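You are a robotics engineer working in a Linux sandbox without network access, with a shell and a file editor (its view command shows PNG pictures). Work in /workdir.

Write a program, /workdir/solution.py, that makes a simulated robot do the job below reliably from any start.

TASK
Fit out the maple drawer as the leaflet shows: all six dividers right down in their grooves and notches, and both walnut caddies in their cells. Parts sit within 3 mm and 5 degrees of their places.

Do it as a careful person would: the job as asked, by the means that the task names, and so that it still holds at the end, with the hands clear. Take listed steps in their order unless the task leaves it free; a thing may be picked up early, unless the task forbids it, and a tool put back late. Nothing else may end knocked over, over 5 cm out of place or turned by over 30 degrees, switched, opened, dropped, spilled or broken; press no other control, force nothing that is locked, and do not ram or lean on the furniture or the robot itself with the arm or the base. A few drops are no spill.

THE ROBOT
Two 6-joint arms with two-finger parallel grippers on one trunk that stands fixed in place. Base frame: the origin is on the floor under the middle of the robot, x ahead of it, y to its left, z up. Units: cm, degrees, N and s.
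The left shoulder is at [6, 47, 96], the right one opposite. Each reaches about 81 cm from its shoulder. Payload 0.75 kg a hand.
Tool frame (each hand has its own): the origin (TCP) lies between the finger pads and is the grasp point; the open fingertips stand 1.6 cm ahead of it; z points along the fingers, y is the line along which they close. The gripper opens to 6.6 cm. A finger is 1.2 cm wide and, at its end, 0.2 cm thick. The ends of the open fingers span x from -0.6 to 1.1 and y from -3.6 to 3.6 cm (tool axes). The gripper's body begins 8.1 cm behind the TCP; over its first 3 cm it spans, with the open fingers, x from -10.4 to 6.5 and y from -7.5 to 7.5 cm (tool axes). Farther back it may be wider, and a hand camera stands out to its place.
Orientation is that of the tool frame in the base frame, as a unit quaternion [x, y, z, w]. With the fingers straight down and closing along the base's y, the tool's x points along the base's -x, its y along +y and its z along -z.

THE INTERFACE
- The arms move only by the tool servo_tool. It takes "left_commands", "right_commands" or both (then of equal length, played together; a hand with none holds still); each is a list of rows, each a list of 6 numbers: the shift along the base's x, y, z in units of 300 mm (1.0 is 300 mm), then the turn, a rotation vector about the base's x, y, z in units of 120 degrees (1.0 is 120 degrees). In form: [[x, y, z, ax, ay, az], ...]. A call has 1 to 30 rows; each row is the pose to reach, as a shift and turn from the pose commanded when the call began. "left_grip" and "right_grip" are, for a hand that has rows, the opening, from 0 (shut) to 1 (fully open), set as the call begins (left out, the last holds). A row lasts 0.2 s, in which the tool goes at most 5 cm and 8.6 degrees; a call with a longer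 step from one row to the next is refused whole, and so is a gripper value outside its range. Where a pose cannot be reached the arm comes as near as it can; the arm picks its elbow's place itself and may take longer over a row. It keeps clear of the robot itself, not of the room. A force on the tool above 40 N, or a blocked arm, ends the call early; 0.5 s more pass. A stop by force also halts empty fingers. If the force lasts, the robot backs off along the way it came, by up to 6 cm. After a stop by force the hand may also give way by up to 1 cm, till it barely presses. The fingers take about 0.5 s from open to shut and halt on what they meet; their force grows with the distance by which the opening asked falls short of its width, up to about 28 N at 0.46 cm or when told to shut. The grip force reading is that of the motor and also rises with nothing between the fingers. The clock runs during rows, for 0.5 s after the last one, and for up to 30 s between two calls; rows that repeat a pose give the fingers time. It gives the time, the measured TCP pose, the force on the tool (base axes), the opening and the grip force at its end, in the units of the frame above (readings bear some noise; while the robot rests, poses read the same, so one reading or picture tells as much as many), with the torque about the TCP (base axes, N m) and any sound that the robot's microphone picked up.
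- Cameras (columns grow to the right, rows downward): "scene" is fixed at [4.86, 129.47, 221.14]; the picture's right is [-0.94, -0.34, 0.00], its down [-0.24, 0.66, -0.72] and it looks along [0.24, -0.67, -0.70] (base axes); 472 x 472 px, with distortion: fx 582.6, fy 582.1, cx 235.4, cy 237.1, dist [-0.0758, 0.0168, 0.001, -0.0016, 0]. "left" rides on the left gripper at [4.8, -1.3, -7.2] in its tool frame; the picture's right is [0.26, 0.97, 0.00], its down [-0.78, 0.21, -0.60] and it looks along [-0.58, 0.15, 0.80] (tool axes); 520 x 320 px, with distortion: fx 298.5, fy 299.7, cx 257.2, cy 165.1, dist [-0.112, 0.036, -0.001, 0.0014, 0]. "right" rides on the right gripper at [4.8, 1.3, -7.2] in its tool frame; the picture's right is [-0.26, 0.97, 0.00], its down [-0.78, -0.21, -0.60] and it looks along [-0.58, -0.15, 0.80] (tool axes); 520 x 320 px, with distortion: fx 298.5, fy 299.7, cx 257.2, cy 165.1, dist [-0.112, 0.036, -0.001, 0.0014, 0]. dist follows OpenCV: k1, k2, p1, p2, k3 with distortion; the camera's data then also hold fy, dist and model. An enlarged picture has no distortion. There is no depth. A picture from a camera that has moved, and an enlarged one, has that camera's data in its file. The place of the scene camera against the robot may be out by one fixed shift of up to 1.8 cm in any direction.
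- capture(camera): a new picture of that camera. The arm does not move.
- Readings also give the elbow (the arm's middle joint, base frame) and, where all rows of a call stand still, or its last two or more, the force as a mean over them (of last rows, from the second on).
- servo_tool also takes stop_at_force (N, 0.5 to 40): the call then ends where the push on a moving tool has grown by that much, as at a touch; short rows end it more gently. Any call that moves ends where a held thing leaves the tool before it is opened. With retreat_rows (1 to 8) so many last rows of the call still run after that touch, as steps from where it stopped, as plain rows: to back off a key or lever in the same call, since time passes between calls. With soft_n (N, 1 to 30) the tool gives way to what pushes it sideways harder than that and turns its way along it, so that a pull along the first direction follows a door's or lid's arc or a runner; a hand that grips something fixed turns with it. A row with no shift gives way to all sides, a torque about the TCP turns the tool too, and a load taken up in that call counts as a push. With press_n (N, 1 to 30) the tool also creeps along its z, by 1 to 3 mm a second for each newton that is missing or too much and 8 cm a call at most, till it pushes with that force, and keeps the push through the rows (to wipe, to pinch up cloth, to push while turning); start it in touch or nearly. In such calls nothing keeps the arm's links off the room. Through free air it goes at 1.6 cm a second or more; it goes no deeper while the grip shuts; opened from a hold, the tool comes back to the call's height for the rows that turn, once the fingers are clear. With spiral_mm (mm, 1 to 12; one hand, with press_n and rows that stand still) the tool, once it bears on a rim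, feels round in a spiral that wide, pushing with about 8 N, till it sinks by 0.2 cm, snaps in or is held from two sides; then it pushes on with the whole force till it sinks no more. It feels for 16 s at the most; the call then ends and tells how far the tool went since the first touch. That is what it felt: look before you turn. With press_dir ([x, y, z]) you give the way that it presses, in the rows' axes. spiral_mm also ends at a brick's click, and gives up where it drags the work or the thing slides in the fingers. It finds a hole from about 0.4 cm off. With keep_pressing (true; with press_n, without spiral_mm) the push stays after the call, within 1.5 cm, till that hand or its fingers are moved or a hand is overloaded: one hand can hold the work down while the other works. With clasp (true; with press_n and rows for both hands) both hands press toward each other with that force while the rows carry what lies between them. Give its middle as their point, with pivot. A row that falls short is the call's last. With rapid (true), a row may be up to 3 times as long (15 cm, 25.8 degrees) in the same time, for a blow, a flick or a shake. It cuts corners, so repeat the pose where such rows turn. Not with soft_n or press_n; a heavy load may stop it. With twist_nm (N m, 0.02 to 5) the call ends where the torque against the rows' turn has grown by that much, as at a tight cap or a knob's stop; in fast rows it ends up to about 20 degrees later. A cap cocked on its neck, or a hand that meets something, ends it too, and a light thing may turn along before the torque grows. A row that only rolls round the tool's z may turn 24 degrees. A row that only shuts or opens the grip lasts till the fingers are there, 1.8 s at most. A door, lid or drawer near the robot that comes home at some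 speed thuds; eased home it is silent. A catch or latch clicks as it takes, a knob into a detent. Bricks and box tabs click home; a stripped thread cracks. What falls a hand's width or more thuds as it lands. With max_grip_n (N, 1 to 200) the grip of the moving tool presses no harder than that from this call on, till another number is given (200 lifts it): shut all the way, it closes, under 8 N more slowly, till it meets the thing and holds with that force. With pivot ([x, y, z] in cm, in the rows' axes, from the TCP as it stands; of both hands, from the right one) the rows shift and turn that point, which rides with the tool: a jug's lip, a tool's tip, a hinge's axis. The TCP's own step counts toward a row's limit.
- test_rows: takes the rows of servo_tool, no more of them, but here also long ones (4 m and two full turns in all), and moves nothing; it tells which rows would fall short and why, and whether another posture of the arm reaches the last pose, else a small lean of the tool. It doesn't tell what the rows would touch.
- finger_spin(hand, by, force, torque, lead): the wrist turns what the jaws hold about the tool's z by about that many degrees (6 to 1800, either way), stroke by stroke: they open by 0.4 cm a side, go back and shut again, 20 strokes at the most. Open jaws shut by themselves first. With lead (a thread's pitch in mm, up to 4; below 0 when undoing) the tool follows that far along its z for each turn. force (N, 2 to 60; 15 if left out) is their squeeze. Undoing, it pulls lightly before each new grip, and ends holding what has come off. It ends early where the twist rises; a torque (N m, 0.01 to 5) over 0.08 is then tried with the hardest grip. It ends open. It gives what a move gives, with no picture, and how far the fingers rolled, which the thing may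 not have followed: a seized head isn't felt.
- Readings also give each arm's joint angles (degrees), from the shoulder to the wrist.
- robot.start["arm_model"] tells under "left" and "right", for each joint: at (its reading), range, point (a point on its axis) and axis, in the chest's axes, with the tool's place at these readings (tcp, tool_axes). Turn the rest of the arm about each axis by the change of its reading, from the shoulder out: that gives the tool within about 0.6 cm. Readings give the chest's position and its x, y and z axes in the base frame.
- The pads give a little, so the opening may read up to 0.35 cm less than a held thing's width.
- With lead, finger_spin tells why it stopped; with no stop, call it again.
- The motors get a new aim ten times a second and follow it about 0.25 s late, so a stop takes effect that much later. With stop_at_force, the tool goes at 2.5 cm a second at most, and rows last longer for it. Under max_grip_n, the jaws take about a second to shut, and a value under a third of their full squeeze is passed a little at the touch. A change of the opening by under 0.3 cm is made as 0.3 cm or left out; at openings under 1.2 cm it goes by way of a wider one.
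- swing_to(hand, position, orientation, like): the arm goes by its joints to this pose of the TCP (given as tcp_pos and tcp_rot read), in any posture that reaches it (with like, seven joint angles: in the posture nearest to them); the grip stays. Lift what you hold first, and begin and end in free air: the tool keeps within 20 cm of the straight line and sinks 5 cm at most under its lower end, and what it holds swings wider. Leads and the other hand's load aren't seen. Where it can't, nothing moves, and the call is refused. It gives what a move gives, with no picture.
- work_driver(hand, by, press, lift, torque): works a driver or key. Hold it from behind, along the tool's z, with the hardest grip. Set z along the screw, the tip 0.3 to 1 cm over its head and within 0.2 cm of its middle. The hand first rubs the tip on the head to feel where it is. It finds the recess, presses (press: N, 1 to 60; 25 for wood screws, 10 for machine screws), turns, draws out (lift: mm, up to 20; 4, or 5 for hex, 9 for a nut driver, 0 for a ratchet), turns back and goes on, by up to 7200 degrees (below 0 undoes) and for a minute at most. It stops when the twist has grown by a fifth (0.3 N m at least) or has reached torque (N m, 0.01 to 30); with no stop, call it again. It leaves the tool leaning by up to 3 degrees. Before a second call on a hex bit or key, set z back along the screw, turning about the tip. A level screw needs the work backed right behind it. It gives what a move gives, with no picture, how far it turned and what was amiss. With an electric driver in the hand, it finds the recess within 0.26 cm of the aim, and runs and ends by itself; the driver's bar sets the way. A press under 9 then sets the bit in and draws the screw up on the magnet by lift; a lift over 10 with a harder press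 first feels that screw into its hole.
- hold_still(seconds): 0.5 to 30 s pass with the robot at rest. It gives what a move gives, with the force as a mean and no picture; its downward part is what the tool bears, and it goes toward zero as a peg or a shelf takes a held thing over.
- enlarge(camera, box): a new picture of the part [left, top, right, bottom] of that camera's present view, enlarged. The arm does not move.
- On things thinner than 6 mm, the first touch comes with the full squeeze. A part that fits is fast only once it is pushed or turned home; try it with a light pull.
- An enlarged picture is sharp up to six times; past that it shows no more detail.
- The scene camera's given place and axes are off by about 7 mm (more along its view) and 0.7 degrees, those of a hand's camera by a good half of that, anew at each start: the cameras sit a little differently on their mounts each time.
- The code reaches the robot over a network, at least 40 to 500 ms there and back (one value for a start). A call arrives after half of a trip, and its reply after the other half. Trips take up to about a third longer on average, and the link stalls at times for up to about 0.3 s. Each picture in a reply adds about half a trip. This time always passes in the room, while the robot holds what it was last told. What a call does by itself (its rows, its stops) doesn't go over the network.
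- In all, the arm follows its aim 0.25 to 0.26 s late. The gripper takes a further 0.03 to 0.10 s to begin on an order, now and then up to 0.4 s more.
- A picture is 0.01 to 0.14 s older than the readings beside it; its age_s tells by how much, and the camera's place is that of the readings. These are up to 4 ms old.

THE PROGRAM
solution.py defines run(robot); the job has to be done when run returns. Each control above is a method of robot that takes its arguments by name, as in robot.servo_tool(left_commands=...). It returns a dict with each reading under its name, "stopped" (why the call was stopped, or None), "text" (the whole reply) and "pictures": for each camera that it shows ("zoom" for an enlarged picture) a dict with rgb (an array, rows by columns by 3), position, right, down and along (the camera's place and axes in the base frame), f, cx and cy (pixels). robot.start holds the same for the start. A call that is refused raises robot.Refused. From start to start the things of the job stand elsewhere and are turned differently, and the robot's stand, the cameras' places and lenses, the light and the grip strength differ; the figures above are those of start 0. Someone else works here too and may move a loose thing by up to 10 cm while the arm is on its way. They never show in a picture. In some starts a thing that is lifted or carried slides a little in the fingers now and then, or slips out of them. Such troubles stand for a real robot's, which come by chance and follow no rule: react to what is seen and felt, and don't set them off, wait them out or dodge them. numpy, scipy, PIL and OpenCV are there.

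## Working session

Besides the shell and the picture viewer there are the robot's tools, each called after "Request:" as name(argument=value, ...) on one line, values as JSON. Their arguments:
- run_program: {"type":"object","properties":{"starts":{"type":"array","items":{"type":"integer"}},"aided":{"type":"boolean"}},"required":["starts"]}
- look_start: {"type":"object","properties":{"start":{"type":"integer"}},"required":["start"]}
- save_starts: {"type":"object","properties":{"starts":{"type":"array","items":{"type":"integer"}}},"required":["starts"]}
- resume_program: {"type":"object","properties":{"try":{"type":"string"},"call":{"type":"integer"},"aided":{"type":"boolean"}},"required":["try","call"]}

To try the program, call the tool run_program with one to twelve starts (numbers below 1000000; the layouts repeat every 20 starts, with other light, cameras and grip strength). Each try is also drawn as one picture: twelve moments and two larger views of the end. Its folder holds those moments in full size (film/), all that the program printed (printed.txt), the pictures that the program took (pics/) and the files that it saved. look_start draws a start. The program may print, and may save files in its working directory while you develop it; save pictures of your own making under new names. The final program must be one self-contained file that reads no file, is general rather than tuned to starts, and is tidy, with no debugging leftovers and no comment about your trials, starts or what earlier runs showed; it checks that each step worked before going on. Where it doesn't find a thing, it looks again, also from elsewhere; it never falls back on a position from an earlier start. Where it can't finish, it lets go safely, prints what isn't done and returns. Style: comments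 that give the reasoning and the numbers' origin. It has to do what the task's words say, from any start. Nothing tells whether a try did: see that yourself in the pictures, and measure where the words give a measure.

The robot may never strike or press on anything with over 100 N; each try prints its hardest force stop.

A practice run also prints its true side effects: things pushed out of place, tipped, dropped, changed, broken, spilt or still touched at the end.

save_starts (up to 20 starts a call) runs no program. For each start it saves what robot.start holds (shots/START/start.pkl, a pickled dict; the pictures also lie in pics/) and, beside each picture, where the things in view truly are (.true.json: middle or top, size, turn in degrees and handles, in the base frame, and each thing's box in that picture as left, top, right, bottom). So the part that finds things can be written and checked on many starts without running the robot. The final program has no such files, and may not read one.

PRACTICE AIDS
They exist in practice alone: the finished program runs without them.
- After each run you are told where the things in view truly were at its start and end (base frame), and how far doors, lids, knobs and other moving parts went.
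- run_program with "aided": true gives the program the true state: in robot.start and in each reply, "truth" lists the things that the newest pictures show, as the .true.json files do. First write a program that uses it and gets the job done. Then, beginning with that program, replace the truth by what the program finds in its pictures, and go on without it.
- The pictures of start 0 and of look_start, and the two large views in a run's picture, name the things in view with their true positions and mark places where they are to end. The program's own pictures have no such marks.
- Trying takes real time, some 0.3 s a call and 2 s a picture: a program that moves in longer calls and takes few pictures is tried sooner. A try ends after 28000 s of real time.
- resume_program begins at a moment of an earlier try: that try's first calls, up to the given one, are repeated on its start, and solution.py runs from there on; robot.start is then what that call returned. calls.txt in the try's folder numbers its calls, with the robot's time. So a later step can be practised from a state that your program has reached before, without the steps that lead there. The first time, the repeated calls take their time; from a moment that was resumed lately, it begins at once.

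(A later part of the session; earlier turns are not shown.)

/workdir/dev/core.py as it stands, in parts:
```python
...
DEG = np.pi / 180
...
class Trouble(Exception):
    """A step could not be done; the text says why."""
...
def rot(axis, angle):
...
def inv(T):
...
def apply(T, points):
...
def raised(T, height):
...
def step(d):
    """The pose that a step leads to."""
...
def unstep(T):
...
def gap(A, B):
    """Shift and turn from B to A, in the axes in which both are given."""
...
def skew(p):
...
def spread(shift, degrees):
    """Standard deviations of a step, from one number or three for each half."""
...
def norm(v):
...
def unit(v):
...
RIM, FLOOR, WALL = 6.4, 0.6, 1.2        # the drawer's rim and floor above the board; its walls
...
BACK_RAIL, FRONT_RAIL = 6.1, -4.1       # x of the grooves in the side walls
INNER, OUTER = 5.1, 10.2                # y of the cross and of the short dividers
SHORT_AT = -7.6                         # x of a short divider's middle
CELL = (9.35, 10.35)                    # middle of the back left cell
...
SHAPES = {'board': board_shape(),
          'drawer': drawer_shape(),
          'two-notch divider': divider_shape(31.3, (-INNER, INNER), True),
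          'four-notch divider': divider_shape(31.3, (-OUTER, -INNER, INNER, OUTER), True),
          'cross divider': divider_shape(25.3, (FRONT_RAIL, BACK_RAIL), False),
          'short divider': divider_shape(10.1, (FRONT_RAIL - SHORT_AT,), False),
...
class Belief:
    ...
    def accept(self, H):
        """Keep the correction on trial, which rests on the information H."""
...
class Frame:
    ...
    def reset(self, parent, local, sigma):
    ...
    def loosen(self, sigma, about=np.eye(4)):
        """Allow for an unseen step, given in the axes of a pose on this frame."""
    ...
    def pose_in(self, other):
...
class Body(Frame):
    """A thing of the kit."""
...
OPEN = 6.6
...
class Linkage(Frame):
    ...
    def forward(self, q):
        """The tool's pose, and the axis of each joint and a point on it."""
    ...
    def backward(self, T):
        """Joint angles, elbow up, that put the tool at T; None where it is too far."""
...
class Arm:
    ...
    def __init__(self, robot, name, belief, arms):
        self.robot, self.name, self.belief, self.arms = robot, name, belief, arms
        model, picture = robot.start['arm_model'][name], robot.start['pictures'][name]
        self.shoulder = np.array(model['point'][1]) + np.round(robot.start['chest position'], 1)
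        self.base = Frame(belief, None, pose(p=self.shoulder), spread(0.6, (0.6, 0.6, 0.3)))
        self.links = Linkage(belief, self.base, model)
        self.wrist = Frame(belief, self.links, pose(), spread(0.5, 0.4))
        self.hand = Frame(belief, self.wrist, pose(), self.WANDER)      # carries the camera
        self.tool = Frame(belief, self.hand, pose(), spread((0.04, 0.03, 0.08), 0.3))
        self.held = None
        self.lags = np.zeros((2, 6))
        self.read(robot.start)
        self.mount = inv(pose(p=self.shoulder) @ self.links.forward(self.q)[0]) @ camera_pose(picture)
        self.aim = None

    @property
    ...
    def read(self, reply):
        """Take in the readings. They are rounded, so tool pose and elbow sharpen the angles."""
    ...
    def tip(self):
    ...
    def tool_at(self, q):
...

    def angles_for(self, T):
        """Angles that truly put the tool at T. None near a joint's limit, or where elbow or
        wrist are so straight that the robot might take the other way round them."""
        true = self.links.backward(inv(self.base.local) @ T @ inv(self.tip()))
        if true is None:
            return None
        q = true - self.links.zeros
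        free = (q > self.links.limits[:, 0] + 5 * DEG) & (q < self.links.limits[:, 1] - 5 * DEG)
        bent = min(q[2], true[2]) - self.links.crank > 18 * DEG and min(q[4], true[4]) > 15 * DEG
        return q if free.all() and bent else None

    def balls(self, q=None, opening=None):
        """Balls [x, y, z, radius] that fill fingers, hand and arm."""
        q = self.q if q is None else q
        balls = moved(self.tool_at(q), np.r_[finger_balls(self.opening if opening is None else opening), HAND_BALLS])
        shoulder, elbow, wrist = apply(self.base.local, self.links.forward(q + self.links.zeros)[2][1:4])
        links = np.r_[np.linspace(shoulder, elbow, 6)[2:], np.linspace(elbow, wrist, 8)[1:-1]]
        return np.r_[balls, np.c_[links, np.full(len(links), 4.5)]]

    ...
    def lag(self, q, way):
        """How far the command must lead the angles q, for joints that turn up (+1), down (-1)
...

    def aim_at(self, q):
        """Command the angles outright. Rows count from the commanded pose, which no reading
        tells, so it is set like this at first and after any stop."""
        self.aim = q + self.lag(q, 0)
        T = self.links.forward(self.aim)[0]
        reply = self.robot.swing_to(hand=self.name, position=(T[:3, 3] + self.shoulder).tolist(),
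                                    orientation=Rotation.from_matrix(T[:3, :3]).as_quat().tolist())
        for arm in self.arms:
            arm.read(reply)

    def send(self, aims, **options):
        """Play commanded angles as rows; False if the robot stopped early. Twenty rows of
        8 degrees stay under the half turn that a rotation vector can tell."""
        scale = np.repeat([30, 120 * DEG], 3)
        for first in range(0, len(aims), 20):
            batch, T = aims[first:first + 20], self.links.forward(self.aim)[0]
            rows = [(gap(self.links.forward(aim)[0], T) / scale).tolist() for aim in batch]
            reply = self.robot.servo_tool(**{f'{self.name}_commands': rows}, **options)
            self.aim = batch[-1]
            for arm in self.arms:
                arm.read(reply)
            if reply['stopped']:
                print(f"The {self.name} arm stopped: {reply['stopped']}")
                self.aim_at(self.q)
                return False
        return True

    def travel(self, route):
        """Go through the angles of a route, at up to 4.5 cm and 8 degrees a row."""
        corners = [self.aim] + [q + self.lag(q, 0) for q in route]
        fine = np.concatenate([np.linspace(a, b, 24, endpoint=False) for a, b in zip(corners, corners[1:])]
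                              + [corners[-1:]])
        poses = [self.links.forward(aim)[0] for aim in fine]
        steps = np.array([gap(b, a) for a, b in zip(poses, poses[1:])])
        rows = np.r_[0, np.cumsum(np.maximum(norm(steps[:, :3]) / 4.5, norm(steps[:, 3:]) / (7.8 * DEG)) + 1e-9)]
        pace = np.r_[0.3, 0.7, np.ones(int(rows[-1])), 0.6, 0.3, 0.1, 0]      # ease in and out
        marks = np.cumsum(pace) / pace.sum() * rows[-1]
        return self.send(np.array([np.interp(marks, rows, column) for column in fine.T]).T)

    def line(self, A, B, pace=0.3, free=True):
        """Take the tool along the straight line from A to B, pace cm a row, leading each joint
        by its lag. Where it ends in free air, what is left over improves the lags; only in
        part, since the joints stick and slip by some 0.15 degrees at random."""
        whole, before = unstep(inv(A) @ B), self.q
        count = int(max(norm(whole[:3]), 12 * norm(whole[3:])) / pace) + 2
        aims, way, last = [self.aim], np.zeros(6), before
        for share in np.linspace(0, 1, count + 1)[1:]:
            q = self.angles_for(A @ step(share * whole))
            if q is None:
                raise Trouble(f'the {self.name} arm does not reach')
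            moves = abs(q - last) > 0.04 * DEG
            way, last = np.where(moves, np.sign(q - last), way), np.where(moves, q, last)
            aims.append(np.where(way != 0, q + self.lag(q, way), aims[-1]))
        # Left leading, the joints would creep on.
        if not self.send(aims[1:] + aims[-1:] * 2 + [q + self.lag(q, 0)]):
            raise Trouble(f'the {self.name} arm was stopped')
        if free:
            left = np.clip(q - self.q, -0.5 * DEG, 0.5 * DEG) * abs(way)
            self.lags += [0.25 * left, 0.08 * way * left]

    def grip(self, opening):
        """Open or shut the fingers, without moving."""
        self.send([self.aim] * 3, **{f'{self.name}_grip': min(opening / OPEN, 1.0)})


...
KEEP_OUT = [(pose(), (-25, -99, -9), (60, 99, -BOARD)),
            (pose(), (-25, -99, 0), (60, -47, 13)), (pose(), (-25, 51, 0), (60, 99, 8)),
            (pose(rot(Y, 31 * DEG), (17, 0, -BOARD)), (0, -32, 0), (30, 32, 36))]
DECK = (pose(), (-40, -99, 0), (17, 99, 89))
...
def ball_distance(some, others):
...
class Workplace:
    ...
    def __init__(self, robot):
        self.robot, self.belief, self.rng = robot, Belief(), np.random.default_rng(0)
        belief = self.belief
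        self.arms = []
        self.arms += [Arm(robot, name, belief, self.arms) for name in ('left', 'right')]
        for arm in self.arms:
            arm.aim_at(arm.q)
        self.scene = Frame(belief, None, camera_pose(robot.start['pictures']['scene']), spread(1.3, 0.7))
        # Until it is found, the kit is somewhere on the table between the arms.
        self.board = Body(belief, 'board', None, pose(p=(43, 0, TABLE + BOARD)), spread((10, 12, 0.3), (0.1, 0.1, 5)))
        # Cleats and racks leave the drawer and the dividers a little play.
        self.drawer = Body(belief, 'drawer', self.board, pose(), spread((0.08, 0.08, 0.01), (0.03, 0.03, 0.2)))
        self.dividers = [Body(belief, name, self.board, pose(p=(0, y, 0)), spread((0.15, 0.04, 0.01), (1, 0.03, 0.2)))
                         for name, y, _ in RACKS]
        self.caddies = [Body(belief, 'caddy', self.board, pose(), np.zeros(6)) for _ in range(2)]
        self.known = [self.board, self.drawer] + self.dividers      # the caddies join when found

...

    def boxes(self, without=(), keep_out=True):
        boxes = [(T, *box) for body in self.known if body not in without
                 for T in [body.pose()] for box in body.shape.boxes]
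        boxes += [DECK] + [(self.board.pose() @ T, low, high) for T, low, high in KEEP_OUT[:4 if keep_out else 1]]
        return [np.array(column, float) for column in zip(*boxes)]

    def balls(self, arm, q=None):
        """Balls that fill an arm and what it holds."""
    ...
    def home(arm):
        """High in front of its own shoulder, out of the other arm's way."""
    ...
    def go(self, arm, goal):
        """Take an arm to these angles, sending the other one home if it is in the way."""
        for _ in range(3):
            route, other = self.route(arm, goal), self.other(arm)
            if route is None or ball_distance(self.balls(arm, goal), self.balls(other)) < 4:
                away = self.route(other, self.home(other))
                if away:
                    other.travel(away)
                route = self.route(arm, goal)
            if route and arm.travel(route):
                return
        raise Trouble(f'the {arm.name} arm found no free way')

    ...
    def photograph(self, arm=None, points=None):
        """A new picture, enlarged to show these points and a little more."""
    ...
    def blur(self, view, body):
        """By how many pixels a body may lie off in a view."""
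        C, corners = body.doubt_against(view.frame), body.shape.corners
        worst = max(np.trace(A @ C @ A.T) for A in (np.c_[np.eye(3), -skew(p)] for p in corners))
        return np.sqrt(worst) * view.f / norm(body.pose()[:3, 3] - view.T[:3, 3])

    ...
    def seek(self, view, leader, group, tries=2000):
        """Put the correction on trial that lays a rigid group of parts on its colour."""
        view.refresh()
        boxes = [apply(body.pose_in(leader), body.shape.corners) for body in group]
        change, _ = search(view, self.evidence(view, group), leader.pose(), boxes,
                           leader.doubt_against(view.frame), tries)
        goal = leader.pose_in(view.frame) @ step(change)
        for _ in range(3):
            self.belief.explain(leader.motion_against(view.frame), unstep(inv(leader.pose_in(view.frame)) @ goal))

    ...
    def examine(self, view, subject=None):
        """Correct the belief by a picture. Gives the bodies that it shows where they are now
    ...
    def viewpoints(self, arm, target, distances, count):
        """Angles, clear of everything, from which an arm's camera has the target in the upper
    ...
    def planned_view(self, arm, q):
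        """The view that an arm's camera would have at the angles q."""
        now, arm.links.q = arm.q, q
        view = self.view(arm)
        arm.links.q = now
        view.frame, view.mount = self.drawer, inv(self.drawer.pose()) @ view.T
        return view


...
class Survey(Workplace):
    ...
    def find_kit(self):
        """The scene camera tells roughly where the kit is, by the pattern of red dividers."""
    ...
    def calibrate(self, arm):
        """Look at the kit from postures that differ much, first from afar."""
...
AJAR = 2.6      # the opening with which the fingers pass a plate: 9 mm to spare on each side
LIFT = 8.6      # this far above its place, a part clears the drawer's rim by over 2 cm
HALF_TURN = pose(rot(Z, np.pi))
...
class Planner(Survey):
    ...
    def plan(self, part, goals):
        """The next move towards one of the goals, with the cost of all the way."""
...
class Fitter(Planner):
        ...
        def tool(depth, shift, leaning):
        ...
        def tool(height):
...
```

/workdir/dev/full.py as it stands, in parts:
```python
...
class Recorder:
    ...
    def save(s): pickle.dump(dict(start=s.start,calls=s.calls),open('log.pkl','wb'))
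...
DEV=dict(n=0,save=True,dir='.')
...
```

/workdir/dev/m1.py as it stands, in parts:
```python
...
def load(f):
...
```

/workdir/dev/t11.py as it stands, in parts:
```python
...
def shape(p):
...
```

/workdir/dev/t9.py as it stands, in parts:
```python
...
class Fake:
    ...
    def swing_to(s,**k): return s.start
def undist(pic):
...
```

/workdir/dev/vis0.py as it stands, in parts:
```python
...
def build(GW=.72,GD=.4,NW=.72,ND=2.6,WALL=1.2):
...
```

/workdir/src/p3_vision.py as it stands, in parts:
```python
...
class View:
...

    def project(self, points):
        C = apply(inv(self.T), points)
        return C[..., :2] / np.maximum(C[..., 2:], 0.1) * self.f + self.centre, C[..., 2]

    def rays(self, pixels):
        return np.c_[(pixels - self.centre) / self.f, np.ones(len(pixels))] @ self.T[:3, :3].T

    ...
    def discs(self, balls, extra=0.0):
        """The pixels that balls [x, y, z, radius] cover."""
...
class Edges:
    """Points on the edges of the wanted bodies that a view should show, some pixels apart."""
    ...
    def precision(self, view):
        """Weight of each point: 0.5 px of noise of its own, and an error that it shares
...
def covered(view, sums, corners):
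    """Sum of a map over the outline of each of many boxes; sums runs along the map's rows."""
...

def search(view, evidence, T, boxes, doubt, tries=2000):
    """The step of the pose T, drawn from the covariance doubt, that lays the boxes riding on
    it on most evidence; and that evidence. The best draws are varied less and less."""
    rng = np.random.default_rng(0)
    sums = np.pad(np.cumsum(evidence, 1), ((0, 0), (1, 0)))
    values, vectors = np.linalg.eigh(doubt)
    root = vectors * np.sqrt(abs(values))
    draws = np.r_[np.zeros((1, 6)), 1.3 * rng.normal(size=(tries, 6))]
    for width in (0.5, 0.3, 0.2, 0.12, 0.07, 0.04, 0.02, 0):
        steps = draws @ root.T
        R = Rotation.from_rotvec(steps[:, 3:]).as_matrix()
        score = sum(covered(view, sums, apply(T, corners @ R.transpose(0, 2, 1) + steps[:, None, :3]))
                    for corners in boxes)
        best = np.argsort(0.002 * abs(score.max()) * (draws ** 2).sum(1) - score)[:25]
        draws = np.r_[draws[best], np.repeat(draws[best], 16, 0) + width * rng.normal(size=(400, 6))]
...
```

```bash
cd /workdir; python3 - <<'E'
import re
def sub(f,a,b):
    s=open(f).read(); assert s.count(a)==1,(f,a,s.count(a)); open(f,'w').write(s.replace(a,b))
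def between(f,a,b,new):
    s=open(f).read(); i=s.index(a); j=s.index(b,i) if b else len(s); open(f,'w').write(s[:i]+new+s[j:])
between('src/p3_vision.py','def search(',None,'''def search(looks, T, boxes, doubt, tries):
    """The step of the pose T, drawn from the covariance doubt, that lays the boxes riding on
    it on most evidence in the looks (view, evidence); and that evidence, in cm2 at T. The best
    draws are varied less and less."""
    rng = np.random.default_rng(0)
    looks = [(view, np.pad(np.cumsum(evidence, 1), ((0, 0), (1, 0))) * (norm(T - view.T)[:3] ** 2).sum() / view.f ** 2)
             for view, evidence in looks]
    values, vectors = np.linalg.eigh(doubt)
    root = vectors * np.sqrt(abs(values))
    draws = np.r_[np.zeros((1, 6)), 1.3 * rng.normal(size=(tries, 6))]
    for width in (0.5, 0.3, 0.2, 0.12, 0.07, 0.04, 0.02, 0):
        steps = draws @ root.T
        R = Rotation.from_rotvec(steps[:, 3:]).as_matrix()
        score = sum(covered(view, sums, apply(T, corners @ R.transpose(0, 2, 1) + steps[:, None, :3]))
                    for corners in boxes for view, sums in looks)
        best = np.argsort(0.002 * abs(score.max()) * (draws ** 2).sum(1) - score)[:25]
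        draws = np.r_[draws[best], np.repeat(draws[best], 16, 0) + width * rng.normal(size=(400, 6))]
    return steps[best[0]], score[best[0]]


''')
sub('src/p3_vision.py','''    looks = [(view, np.pad(np.cumsum(evidence, 1), ((0, 0), (1, 0))) * (norm(T - view.T)[:3] ** 2).sum() / view.f ** 2)
             for view, evidence in looks]
''','''    looks = [(view, np.pad(np.cumsum(evidence, 1), ((0, 0), (1, 0))) * view.pixel_size(T[:3, 3]) ** 2)
             for view, evidence in looks]
''')
sub('src/p3_vision.py','''    def rays(self, pixels):''','''    def pixel_size(self, point):
        return norm(point - self.T[:3, 3]) / self.f

    def rays(self, pixels):''')
sub('src/p3_vision.py','''    def project(self, points):''','''    def pin(self, frame):
        """Tie the view to a frame that stays, as its camera moves on."""
        self.frame, self.mount = frame, inv(frame.pose()) @ self.T
        return self

    def project(self, points):''')
sub('src/p5_room.py','''        view.frame, view.mount = self.drawer, inv(self.drawer.pose()) @ view.T
        return view
''','''        return view.pin(self.drawer)
''')
sub('src/p5_room.py','''np.sqrt(worst) * view.f / norm(body.pose()[:3, 3] - view.T[:3, 3])''','''np.sqrt(worst) / view.pixel_size(body.pose()[:3, 3])''')
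sub('src/p5_room.py','''        change, _ = search(view, self.evidence(view, group), leader.pose(), boxes,''','''        change, _ = search([(view, self.evidence(view, group))], leader.pose(), boxes,''')
between('src/p5_room.py','    def boxes(self','    def balls(self','''    def boxes(self, without=()):
        """Boxes to keep clear of. While a part is missing, it might stand anywhere."""
        boxes = [(T, *box) for body in self.known if body not in without
                 for T in [body.pose()] for box in body.shape.boxes]
        boxes += [DECK] + [(self.board.pose() @ T, low, high) for T, low, high in KEEP_OUT]
        if any(part not in self.known for part in self.parts):
            boxes.append((self.board.pose(), (-25, -99, 0), (60, 99, 8)))
        return [np.array(column, float) for column in zip(*boxes)]

''')
sub('src/p5_room.py','''        self.caddies = [Body(belief, 'caddy', self.board, pose(), np.zeros(6)) for _ in range(2)]
''','''        self.caddies = [Body(belief, 'caddy', self.board, pose(p=(0, 40, 0)), np.zeros(6)) for _ in range(2)]
        self.parts = self.dividers + self.caddies
''')
sub('src/p5_room.py','''        for _ in range(3):
            route, other =''','''        for _ in range(3 if goal is not None else 0):
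            route, other =''')
# arm: remember the nominal end of the last move
sub('src/p4_arm.py',"        self.aim = None\n","        self.goal = self.aim = None     # the angles last wanted, and those commanded for them\n")
between('src/p4_arm.py','    def aim_at(','    def send(','''    def aim_at(self, q):
        """Command the angles outright. Rows count from the commanded pose, which no reading
        tells, so it is set like this at first and after any stop."""
        self.goal, self.aim = q, q + self.lag(q, 0)
        T = self.links.forward(self.aim)[0]
        reply = self.robot.swing_to(hand=self.name, position=(T[:3, 3] + self.shoulder).tolist(),
                                    orientation=Rotation.from_matrix(T[:3, :3]).as_quat().tolist(),
                                    like=np.insert(q / DEG, 2, 0).tolist())
        for arm in self.arms:
            arm.read(reply)

''')
sub('src/p4_arm.py',"        return self.send(np.array([np.interp","        self.goal = route[-1]\n        return self.send(np.array([np.interp")
between('src/p4_arm.py','    def line(','    def grip(','''    def line(self, B, pace=0.3, free=True, **options):
        """Take the tool straight to B, pace cm a row, leading each joint by its lag. Where it
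        ends in free air, what is left over improves the lags; only in part, since the joints
        stick and slip by some 0.15 degrees at random. False if the robot stopped early."""
        A = self.tool_at(self.goal)
        whole = unstep(inv(A) @ B)
        count = int(max(norm(whole[:3]), 12 * norm(whole[3:])) / pace) + 2
        aims, way, last = [self.aim], np.zeros(6), self.q
        for share in np.linspace(0, 1, count + 1)[1:]:
            q = self.angles_for(A @ step(share * whole), 2 * DEG)
            if q is None:
                raise Trouble(f'the {self.name} arm does not reach')
            moves = abs(q - last) > 0.04 * DEG
            way, last = np.where(moves, np.sign(q - last), way), np.where(moves, q, last)
            aims.append(np.where(way != 0, q + self.lag(q, way), aims[-1]))
        self.goal = q
        arrived = self.send(aims[1:] + aims[-1:] * 2 + [q + self.lag(q, 0)], **options)   # led on, they would creep
        if arrived and free:
            left = np.clip(q - self.q, -0.5 * DEG, 0.5 * DEG) * abs(way)
            self.lags += [0.25 * left, 0.08 * way * left]
        return arrived

''')
between('src/p4_arm.py','    def angles_for(','    def balls(','''    def angles_for(self, T, margin=6 * DEG):
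        """Angles that truly put the tool at T. None near a joint's limit, or where elbow or
        wrist are so straight that the robot might take the other way round them."""
        true = self.links.backward(inv(self.base.local) @ T @ inv(self.tip()))
        if true is None:
            return None
        q = true - self.links.zeros
        free = (q > self.links.limits[:, 0] + margin) & (q < self.links.limits[:, 1] - margin)
        bend = min(min(q[2], true[2]) - self.links.crank - 3 * DEG, q[4], true[4])
        return q if free.all() and bend > 3 * DEG + 2 * margin else None

''')
s=open('src/p6_setup.py').read().rstrip()+'''

    def look_at(self, target, earlier):
        """A steep picture of a place from a free hand, from another side than the earlier views."""
        options = []
        for arm in self.arms:
            for q in () if arm.held else self.viewpoints(arm, target, (28, 42), 12):
                view = self.planned_view(arm, q)
                sight = unit(target - view.T[:3, 3])
                novelty = min([norm(sight - unit(target - v.T[:3, 3])) for v in earlier] + [0.7])
                blocked = view.discs(self.other(arm).balls()).mean()
                options.append((sight[Z] - novelty + 2 * blocked + 0.05 * norm(q - arm.q), arm, q))
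        if not options:
            raise Trouble('no camera gets to look there')
        _, arm, q = min(options, key=lambda option: option[0])
        self.go(arm, q)
        return self.photograph(arm)

    def locate(self, *parts):
        """Find parts anew, in the neighbourhood of where they were last believed to be: by
        their colour in several views at once, and then by their edges in two of these."""
        self.known = [body for body in self.known if body not in parts]
        last = {part: part.pose_in(self.drawer)[:3, 3] * [1, 1, 0] for part in parts}
        views = []
        for attempt in range(6):
            missing = [part for part in parts if part not in self.known]
            if not missing:
                return
            target = apply(self.drawer.pose(), last[missing[0]] + (0, 0, 3))
            if not views:
                views.append(self.photograph(None, target + 20 * np.r_[np.eye(3), -np.eye(3)] * [1, 1, 0.3]))
            for _ in range(1 if attempt else 2):
                view = self.look_at(target + 2 * attempt * self.rng.normal(size=3) * [1, 1, 0], views)
                self.examine(view)
                views.append(view.pin(self.drawer))
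            for part in missing:
                self.recognise(part, last[part], views)
        if any(part not in self.known for part in parts):
            raise Trouble(f'a {parts[0].name} is nowhere to be seen')

    def recognise(self, part, near, views):
        looks = [(view, self.evidence(view, [part])) for view in views]
        body = part.shape.corners * [1, 1, 4.6 / 5.6 if part.name == 'caddy' else 1]
        T = self.drawer.pose() @ pose(p=near)
        for sigma in (spread((8, 8, 0.3), (1, 1, 50)), spread((1, 1, 0.6), (8, 8, 12))):
            change, area = search(looks, T, [body], np.diag(sigma ** 2), 6000)
            T = T @ step(change)
        part.reset(self.drawer, inv(self.drawer.pose()) @ T, spread(0.3, 3))
        self.known.append(part)
        print('   colour', area, unstep(part.pose()) * [1, 1, 1, 57.3, 57.3, 57.3])  # dbg
        if sum(part in self.examine(view) for view in views) < 2:
            self.known.remove(part)
        part.loosen(spread(0.15, 1))
        print('   edges', part in self.known, unstep(part.pose()) * [1, 1, 1, 57.3, 57.3, 57.3])  # dbg


'''
open('src/p6_setup.py','w').write(s)
E
cat > src/p8_fit.py <<'E'
# ---------------------------------------------------------------- handling

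class Astray(Trouble):
    """A part is not where it was believed to be."""


class Entry:
    """The way of a part into its place. It is told by the depths of the part's two bottom
    corners below the rim, the leading one first."""

    def __init__(self, goal, half, turn):
        self.half, self.turn = half, turn
        self.mouth = goal @ turn @ pose(p=(half, 0, RIM - FLOOR))     # the leading corner, level with the rim

    def pose(self, first, second, shift=0.0, aside=0.0):
        """shift is towards the leading end; aside swings the other end sideways."""
        length = 2 * self.half
        R = rot(Z, -aside / length) @ rot(Y, (first - second) / length)
        return self.mouth @ pose(R, (shift, 0, -first)) @ pose(p=(-self.half, 0, 0)) @ self.turn

    def ends(self, P):
        """Shifts, sideways offsets and depths of the two corners, for the part at P."""
        x, y, z = apply(inv(self.mouth) @ P @ self.turn, [(self.half, 0, 0), (-self.half, 0, 0)]).T
        return x + (0, 2 * self.half), y, -z


class Fitter(Planner):
    """Taking a part, carrying it, and putting it in while the other hand's camera watches."""

    def around(self, part):
        corners = apply(part.pose(), part.shape.corners * [1.15, 1.15, 1])
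        return np.r_[corners, corners - (0, 0, 3)]

    def take(self, arm, part, grasp):
        def over(height):
            return raised(part.pose() @ grasp, height)

        self.go(arm, arm.angles_for(over(LIFT)))
        for height in (LIFT, 3.4):      # someone may have moved it meanwhile
            if height < LIFT:
                arm.line(over(height), 0.9)
            part.loosen(spread(0.05, 0.2))
            if part not in self.examine(self.photograph(arm), part):
                raise Astray(f'the {part.name} is not where it was')
        arm.grip(AJAR)
        if not arm.line(over(0), 0.5, stop_at_force=15):
            raise Astray(f'the fingers met something above the {part.name}')
        arm.grip(0)
        print('   opening', arm.opening, gap(arm.tool.pose(), over(0)) * [10, 10, 10, 57, 57, 57])  # dbg
        # The pads set the plate's plane. Within it, the pose is as good as the approach was.
        start = over(0)
        part.reset(arm.tool, inv(grasp), np.zeros(6))
        part.loosen(spread((0.25, 0.02, 0.25), (0.3, 1.5, 0.3)), grasp)
        arm.held = part
        self.check_grip(arm)
        arm.line(raised(start, 2), 0.4, free=False)
        arm.line(raised(start, LIFT), 0.9)
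        self.check_grip(arm)

    @staticmethod
    def check_grip(arm):
        """Plates of 6 and 8 mm read about 1 mm thinner between the pads."""
        if not 0.3 < arm.opening < 1.0:
            raise Astray(f'the {arm.held.name} is not in the fingers')

    def station(self, arm, part, place):
        """Send the other arm to where its camera tells most about the held part."""
        watcher, K = self.other(arm), self.drawer.pose()
        lowered = self.balls(arm, arm.angles_for(K @ place @ inv(part.local), 0))
        prior = np.diag(spread(0.3, 1.5) ** -2)
        ends = [np.c_[np.eye(3), -skew(corner)] for corner in part.shape.corners]

        def doubt(q):
            view = self.planned_view(watcher, q)
            edges = Edges(view, self.known, [part], 5)
            C = np.linalg.inv(prior + edges.slope.T * edges.precision(view) @ edges.slope)
            return sum(np.trace(A @ C @ A.T) for A in ends)

        size = part.shape.high[X]
        options = [q for q in self.viewpoints(watcher, apply(K @ place, (0, 0, 6)), (18 + size / 2, 32 + size / 2), 60)
                   if ball_distance(watcher.balls(q), lowered) > 6]
        for q in sorted(options, key=doubt)[:5]:
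            route = self.route(watcher, q)
            if route and watcher.travel(route):
                return

    def watch(self, arm):
        """Measure the held part against the drawer. It turns easily in the fingers, and the
        arm bends under a push. Gives the part's pose in the drawer's axes."""
        part = arm.held
        arm.hand.loosen(0.5 * arm.WANDER)
        for slip in (1, 5):
            self.check_grip(arm)
            part.loosen(slip * spread((0.1, 0.005, 0.1), (0.05, 1.2, 0.05)), inv(part.local))
            views = (self.photograph(camera, self.around(part)) for camera in (self.other(arm), None))
            if sum(part in self.examine(view, part) for view in views):
                return part.pose_in(self.drawer)
        raise Astray(f'the {part.name} is not seen in the fingers')

    def carry_to(self, arm, P):
        """The tool's pose that puts the held part at P, given in the drawer's axes."""
        return self.drawer.pose() @ P @ inv(arm.held.local)

    def insert(self, arm, part, goal):
        """Grooves and notches have lead-ins at their sides, but lengthwise there is half a
        millimetre of play and no lead-in, which is finer than the arm moves. So one end goes
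        in first, 2 mm short of its groove's back, and is eased against that; then the rest
        follows. Each stage is looked at, and one that failed is taken back and done again."""
        if part.name == 'caddy':        # it leads against the back wall, while still above the dividers
            ahead, tilt, play, dip = goal[X, X] > 0, 0.0, 0.15, 0.42
        elif part.name == 'short divider':      # only its front end has a groove
            ahead, tilt, play, dip = False, 0.0, 0.05, 0.5
        else:                           # pushed down nearer to the leading end, it cannot wedge
            ahead, tilt, play, dip = inv(part.local)[X, 3] > 0, 1.1, 0.05, 0.55
        entry = Entry(goal, part.shape.high[X], pose() if ahead else HALF_TURN)

        def move(first, second, shift=0.0, aside=0.0, pace=0.3, look=True):
            """Gives the depths that the two ends have reached."""
            T = self.carry_to(arm, entry.pose(first, second, shift, aside))
            arm.line(T, pace, free=first < 0, stop_at_force=20)
            before = part.pose_in(self.drawer)  # dbg
            P = self.watch(arm) if look else part.pose_in(self.drawer)
            self.note(arm, (first, second, shift, aside), entry.ends(before), entry.ends(P) if look else None)  # dbg
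            return entry.ends(P)[2]

        self.go(arm, arm.angles_for(self.carry_to(arm, entry.pose(-2.8, -2.8 - tilt))))
        self.station(arm, part, goal)
        self.watch(arm)
        short, engaged = play - 0.22, False
        for _ in range(10):
            if not engaged:
                move(-0.55, -0.55 - tilt, short, pace=0.4)
                engaged = move(dip, dip - tilt, short)[0] > dip / 2
                if not engaged:
                    continue
            # Too hard a push swings the other end aside; the readings tell by how much.
            aim = np.array([play + 0.04, 0])
            for _ in range(4):
                move(dip, dip - tilt, *aim, look=False)
                shifts, offsets, _ = entry.ends(part.pose_in(self.drawer))
                miss = np.array([min(shifts[0] - play + 0.03, 0), offsets[1]])
                if miss[0] > -0.03 and abs(miss[1]) < 0.09:
                    break
                aim -= np.clip(miss, -0.1, 0.1)
            if tilt:
                first, second = move(0.6, 0.7, *aim)
                if min(first, second) < 0.25:
                    engaged = first > 0.25
                    continue
            # The dividers' tops are 0.8 below the rim, and the notches' ends meet at 3.4.
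            if all(move(depth, depth, shift, pace=0.4).min() > depth - 0.6
                   for depth, shift in ((1.7, aim[0] - 0.04), (4.3, 0), (RIM - FLOOR + 0.15, 0))):
                return
            engaged = False
        raise Trouble(f'the {part.name} does not go in')

    def set_down(self, arm, part, place):
        self.go(arm, arm.angles_for(self.carry_to(arm, raised(place, RIM + 2.8 - place[Z, 3]))))
        self.station(arm, part, place)
        self.watch(arm)
        for height in (0.7, -0.15):
            arm.line(self.carry_to(arm, raised(place, height)), 0.5, free=height > 0, stop_at_force=20)
            P = self.watch(arm)
            print('   stand', height, gap(P, place) * [10, 10, 10, 57, 57, 57])  # dbg

    def release(self, arm, part):
        part.reset(self.drawer, part.pose_in(self.drawer), spread(0.15, 1.0))
        arm.held = None
        arm.grip(AJAR)
        start = arm.tool.pose()
        arm.line(raised(start, 3.5), 0.5)
        arm.line(raised(start, 7.5), 1.0)
        arm.grip(OPEN)
        for camera in (self.other(arm), None, arm):
            self.examine(self.photograph(camera, self.around(part) if camera is not arm else None), part)

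    def fit_in(self, part, goals):
        for _ in range(4):
            cost, arm, grasp, place = self.plan(part, goals)
            print(part.name, f'cost {cost:.1f}', arm.name, grasp[:3, 3], place[:3, 3], len(self.robot.calls))  # dbg
            try:
                self.take(arm, part, grasp)
                final = any(place is goal for goal in goals)
                (self.insert if final else self.set_down)(arm, part, place)
            except Astray as trouble:
                print(trouble)
                arm.held = None
                part.reset(self.drawer, part.pose_in(self.drawer), np.zeros(6))
                arm.grip(AJAR)
                arm.line(raised(arm.tool.pose(), 6), 0.9)
                arm.grip(OPEN)
                self.locate(part)
                continue
            self.release(arm, part)
            print('   left at', gap(part.pose_in(self.drawer), place) * [10, 10, 10, 57, 57, 57])  # dbg
            if final:
                return


def places():
    """Where each part belongs, in the leaflet's order. Rails and caddies fit either way round."""
    def both_ways(P):
        return [P, P @ HALF_TURN]
    return ([both_ways(pose(rot(Z, np.pi / 2), (x, 0, FLOOR))) for x in (BACK_RAIL, FRONT_RAIL)]
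            + [[pose(p=(x, side * y, FLOOR))] for x, y in ((0, INNER), (SHORT_AT, OUTER)) for side in (1, -1)]
            + [both_ways(pose(p=(CELL[X], side * CELL[Y], FLOOR))) for side in (-1, 1)])


E
cat >> dev/rec.py <<'E'
def truth_of(robot,name,near):
    tr=[c[2]['truth'] for c in robot.calls[-6:] if c[2].get('truth')]
    key={'two-notch divider':'two-notch'}.get(name,name)
    ts=[t for t in (tr[-1] if tr else []) if key in t['name']]
    if not ts: return ''
    t=min(ts,key=lambda t:norm(np.array(t['centre'])-near)); return f"{t['centre']} {t['yaw']} {t['tilt']} {t['foot_top_z']}"
def note(self,arm,target,before,after):
    f=lambda e:'s%5.1f y%5.1f%5.1f d%5.1f%5.1f'%(10*e[0][0],*10*e[1],*10*e[2]); G=inv(arm.held.local)
    print('@  %5.1f%5.1f%5.1f%5.1f |'%tuple(10*np.array(target)),f(before),'->',f(after) if after else '',f'lean {np.arctan2(G[0,2],-G[2,2])/DEG:.1f}',G[[0,2],3],truth_of(self.robot,arm.held.name,arm.held.pose()[:3,3]) if after else '')
Fitter.note=note
class Saver(pickle.Pickler):
    def persistent_id(s,o):
        if isinstance(o,Recorder): return 'robot'
        if isinstance(o,type) and globals().get(o.__name__) is o: return 'class:'+o.__name__
        if isinstance(o,Shape): return 'shape:'+[k for k,v in SHAPES.items() if v is o][0]
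def checkpoint(w,tag):
    Saver(open(f'state_{tag}.pkl','wb')).dump((w,len(w.robot.calls)+DEV.get('base',0),{k:v for k,v in w.robot.start.items()})); print('checkpoint',tag,'at call',len(w.robot.calls)+DEV.get('base',0))
def restore(path,robot):
    class L(pickle.Unpickler):
        def persistent_load(s,k): return robot if k=='robot' else globals()[k[6:]] if k.startswith('class:') else SHAPES[k[6:]]
    w,n,start=L(open(path,'rb')).load(); DEV['base']=n; now=robot.start; robot.start=start
    return w,now
E
cat > dev/e6.py <<'E'
def run(robot):
    rec=Recorder(robot)
    try: main(rec)
    finally: rec.save()
def main(robot):
    w=Fitter(robot); print('kit',w.find_kit()!=[],unstep(w.board.pose()))
    for a in w.arms: w.calibrate(a)
    w.locate(*w.caddies)
    goals=places()
    for k in range(8):
        checkpoint(w,k)
        if k==6: w.parts[6:]=sorted(w.caddies,key=lambda c:w.plan(c,goals[6])[0])
        w.fit_in(w.parts[k],goals[k])
    for a in w.arms: w.go(a,w.home(a)); print(a.lags/DEG)
E
cat > dev/build.sh <<'E'
#!/bin/bash
# usage: build.sh [dev tail files...]; with none, the clean program
cd /workdir; cat src/p*.py > dev/core.py; cat src/p*.py dev/rec.py > dev/full.py
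if [ $# = 0 ]; then cat src/p*.py | grep -v '# dbg$' > solution.py; else cat src/p*.py $(for f in "$@"; do echo dev/$f; done) > solution.py; fi
python3 -m py_compile solution.py && rm -rf __pycache__
E
cd dev; ./build.sh rec.py e6.py; cat > t21.py <<'E'
from t9 import *
DEV['save']=False
S=pickle.load(open('/tmp/scenes.pkl','rb'))
for s in (0,3,7,12,13):
    d=pickle.load(open(f'../shots/{s}/start.pkl','rb')); w=Fitter(Fake(d))
    v=w.view(None,undist(d['pictures']['scene']))
    w.seek(v,w.board,w.dividers,12000); w.belief.accept(0*w.belief.P)
    w.board.reset(None,w.board.local,spread((1.5,1.5,.3),(.1,.1,1.5))); w.examine(v)
    print([(t['centre'],t['yaw'],t['tilt']) for t in json.load(open(f'../shots/{s}/pics/000_scene.true.json'))['things'] if 'caddy' in t['name'] or 'maple' in t['name']],w.board.pose()[:3,3])
    t=time.time()
    for c in w.caddies: w.recognise(c,np.array([0,40,0.]),[v,v])
    print(time.time()-t)
checkpoint.__globals__['Recorder']=Fake; os.chdir('/tmp'); checkpoint(w,'x'); w2,_=restore('/tmp/state_x.pkl',w.robot); print(w2.caddies[0].pose())
E
python3 t21.py | cut -c1-170
```

```text
  look 1 call 0 scene f583 blur 14 dra:0.60/24 two:0.78/50 fou:0.82/59 cro:0.61/20 cro:0.82/35 sho:0.74/10 sho:0.85/24 0.6s
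[([46.6, 38.0, 78.0], 57.0, 0), ([62.0, 35.3, 78.0], -86.0, 0), ([51.5, -1.5, 78.4], -90.0, 0)] [53.71 -1.19 75.09]
   colour 108.62545610640726 [ 64.81  34.49  74.79  -3.58 -11.93   4.77]
  look 2 call 0 scene f583 blur 1 dra:0.62/26 two:0.79/49 fou:0.82/58 cro:0.62/21 cro:0.82/35 sho:0.83/10 sho:0.85/24 cad:0.71/34 0.1s
  look 3 call 0 scene f583 blur 1 dra:0.58/29 two:0.80/51 fou:0.83/58 cro:0.62/21 cro:0.82/35 sho:0.83/10 sho:0.85/24 cad:0.72/35 0.2s
   edges True [64.87 35.48 74.28 -2.95 -9.86 10.63]
   colour 89.5536778812891 [23.31 37.43 75.46 -1.14  5.69 -9.98]
  look 4 call 0 scene f583 blur 1 dra:0.58/29 two:0.80/51 fou:0.83/58 cro:0.65/20 cro:0.82/35 sho:0.75/10 sho:0.85/24 cad:0.71/34 cad!:0.39/21 0.4s
  look 5 call 0 scene f583 blur 0 dra:0.60/28 two:0.80/51 fou:0.83/57 cro:0.65/20 cro:0.82/36 sho:0.75/10 sho:0.85/24 cad:0.69/36 cad:0.53/20 0.2s
   edges False [ 22.59  37.76  75.05   4.13   7.42 -11.02]
0.7881669998168945
  look 6 call 0 scene f550 blur 16 dra:0.78/23 two:0.79/52 fou:0.75/41 cro:0.73/10 cro:0.81/19 sho:0.83/13 sho:0.83/23 0.6s
[([30.7, 36.8, 78.0], -89.0, 0), ([51.2, 39.7, 78.0], 47.0, 0), ([41.5, -1.5, 78.4], -90.0, 0)] [42.94  0.22 75.2 ]
   colour 131.7289338493154 [ 32.48  37.88  74.55   4.08 -11.2    4.6 ]
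  look 7 call 0 scene f550 blur 1 dra:0.79/23 two:0.77/53 fou:0.77/42 cro:0.73/11 cro:0.77/20 sho:0.84/13 sho:0.83/23 cad:0.63/32 0.2s
  look 8 call 0 scene f550 blur 1 dra:0.79/21 two:0.74/52 fou:0.76/41 cro:0.74/11 cro:0.77/20 sho:0.83/13 sho:0.83/23 cad:0.65/23 0.2s
   edges True [32.09 38.16 74.64  0.22 -2.37  0.66]
   colour 137.86413742483765 [ 52.32  41.69  74.59   8.09  10.12 -38.51]
  look 9 call 0 scene f550 blur 1 dra:0.79/22 two:0.74/51 fou:0.77/41 cro:0.73/11 cro:0.78/20 sho:0.83/13 sho:0.83/23 cad:0.65/30 cad:0.74/29 0.2s
  look 10 call 0 scene f550 blur 0 dra:0.79/21 two:0.74/51 fou:0.77/41 cro:0.73/11 cro:0.77/20 sho:0.78/13 sho:0.83/23 cad:0.64/31 cad:0.76/27 0.2s
   edges True [ 52.51  41.92  75.01   4.09  -1.91 -38.42]
0.7239985466003418
  look 11 call 0 scene f534 blur 15 dra:0.59/15 two:0.82/51 fou:0.66/58 cro:0.76/47 cro:0.81/53 sho:0.71/21 sho:0.85/8 0.7s
[([34.8, 53.2, 77.9], 75.0, 14), ([49.5, 48.6, 78.0], 16.0, 0), ([41.5, 8.5, 78.4], -90.0, 0)] [40.87  9.1  75.08]
   colour 119.13247295622752 [ 50.27  48.54  74.26   3.57 -20.14 -71.29]
  look 12 call 0 scene f534 blur 1 dra:0.57/16 two:0.80/52 fou:0.69/57 cro:0.75/47 cro:0.81/53 sho:0.75/20 sho:0.85/8 cad!:0.40/47 0.3s
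  look 13 call 0 scene f534 blur 1 dra:0.58/16 two:0.81/52 fou:0.68/57 cro:0.77/47 cro:0.81/53 sho:0.74/19 sho!:0.85/6 cad!:0.38/46 0.4s
   edges False [ 50.15  48.48  74.25   3.59 -20.14 -71.25]
   colour 119.05987121892336 [ 49.84  48.75  74.79 -20.42  -2.88 109.17]
  look 14 call 0 scene f534 blur 1 dra:0.58/16 two:0.81/52 fou:0.69/57 cro:0.75/47 cro:0.81/51 sho:0.75/19 sho!:0.85/6 cad!:0.36/32 0.3s
  look 15 call 0 scene f534 blur 0 dra:0.60/15 two:0.81/52 fou:0.69/57 cro:0.74/47 cro:0.81/51 sho:0.75/19 sho!:0.85/6 cad!:0.33/35 0.4s
   edges False [ 49.76  48.74  74.79 -20.42  -2.89 109.19]
1.0320935249328613
  look 16 call 0 scene f416 blur 14 dra!:0.50/31 two:0.77/69 fou:0.77/80 cro:0.83/10 cro:0.83/27 sho!:0.85/5 sho:0.86/17 0.9s
[([46.9, 44.1, 77.7], 120.0, 11), ([58.2, 39.0, 78.0], -34.0, 0), ([51.5, -1.5, 78.4], -90.0, 0)] [52.02 -1.61 75.17]
   colour 150.68234167913727 [ 24.54  55.08  75.47  -4.41  -3.96 -89.78]
  look 17 call 0 scene f416 blur 1 dra:0.52/32 two:0.77/69 fou:0.79/77 cro:0.83/9 cro:0.83/27 sho!:0.85/5 sho:0.86/17 cad!:0.00/31 0.4s
  look 18 call 0 scene f416 blur 0 dra:0.52/32 two:0.78/69 fou:0.80/78 cro:0.83/9 cro:0.83/28 sho!:0.86/5 sho:0.86/17 cad!:0.00/30 0.4s
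   edges False [ 24.46  55.01  75.46  -4.4   -3.98 -89.57]
   colour 152.02416916042526 [ 24.79  54.98  75.4   -0.81  -6.95 -88.63]
  look 19 call 0 scene f416 blur 0 dra:0.51/32 two:0.76/69 fou:0.80/77 cro:0.83/9 cro:0.83/28 sho!:0.86/5 sho:0.86/17 cad!:0.00/28 0.4s
  look 20 call 0 scene f416 blur 0 dra:0.50/32 two:0.77/69 fou:0.79/76 cro:0.83/9 cro:0.83/27 sho!:0.86/5 sho:0.86/17 cad!:0.00/28 0.4s
   edges False [ 24.78  54.97  75.39  -0.81  -6.96 -88.61]
1.15755033493042
  look 21 call 0 scene f583 blur 15 dra:0.59/24 two:0.82/43 fou:0.64/18 cro:0.71/31 cro:0.74/32 sho:0.79/22 sho:0.75/18 0.6s
[([31.0, 55.0, 78.0], 160.0, 0), ([50.4, 51.8, 78.0], 28.0, 0), ([36.5, 13.5, 78.4], -90.0, 0)] [37.6  12.79 75.11]
   colour 99.84350300250992 [52.12 50.89 75.21  2.74 -9.56 63.3 ]
  look 22 call 0 scene f583 blur 1 dra:0.59/24 two:0.81/42 fou:0.62/17 cro:0.71/31 cro:0.77/32 sho:0.79/22 sho:0.75/19 cad:0.61/30 0.1s
  look 23 call 0 scene f583 blur 1 dra:0.61/26 two:0.81/42 fou:0.62/17 cro:0.72/31 cro:0.77/32 sho:0.78/21 sho:0.75/19 cad:0.65/24 0.2s
   edges True [51.86 51.4  75.77 12.19  1.67 57.87]
   colour 83.25257992015399 [  32.19   54.38   74.88  -16.41  -13.36 -105.85]
  look 24 call 0 scene f583 blur 1 dra:0.57/27 two:0.83/42 fou:0.65/16 cro:0.72/31 cro:0.79/32 sho:0.78/22 sho:0.76/19 cad:0.70/28 cad:0.75/35 0.2s
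  look 25 call 0 scene f583 blur 1 dra:0.53/26 two:0.82/42 fou:0.65/17 cro:0.72/31 cro:0.79/32 sho:0.79/21 sho:0.75/19 cad:0.57/26 cad:0.78/37 0.2s
   edges True [  31.94   54.45   74.87   -3.99   -2.83 -109.65]
0.7049767971038818
checkpoint x at call 0
[[ 0.58 -0.8   0.15 51.82]
 [ 0.81  0.55 -0.2  51.28]
 [ 0.08  0.24  0.97 75.71]
 [ 0.    0.    0.    1.  ]]
```

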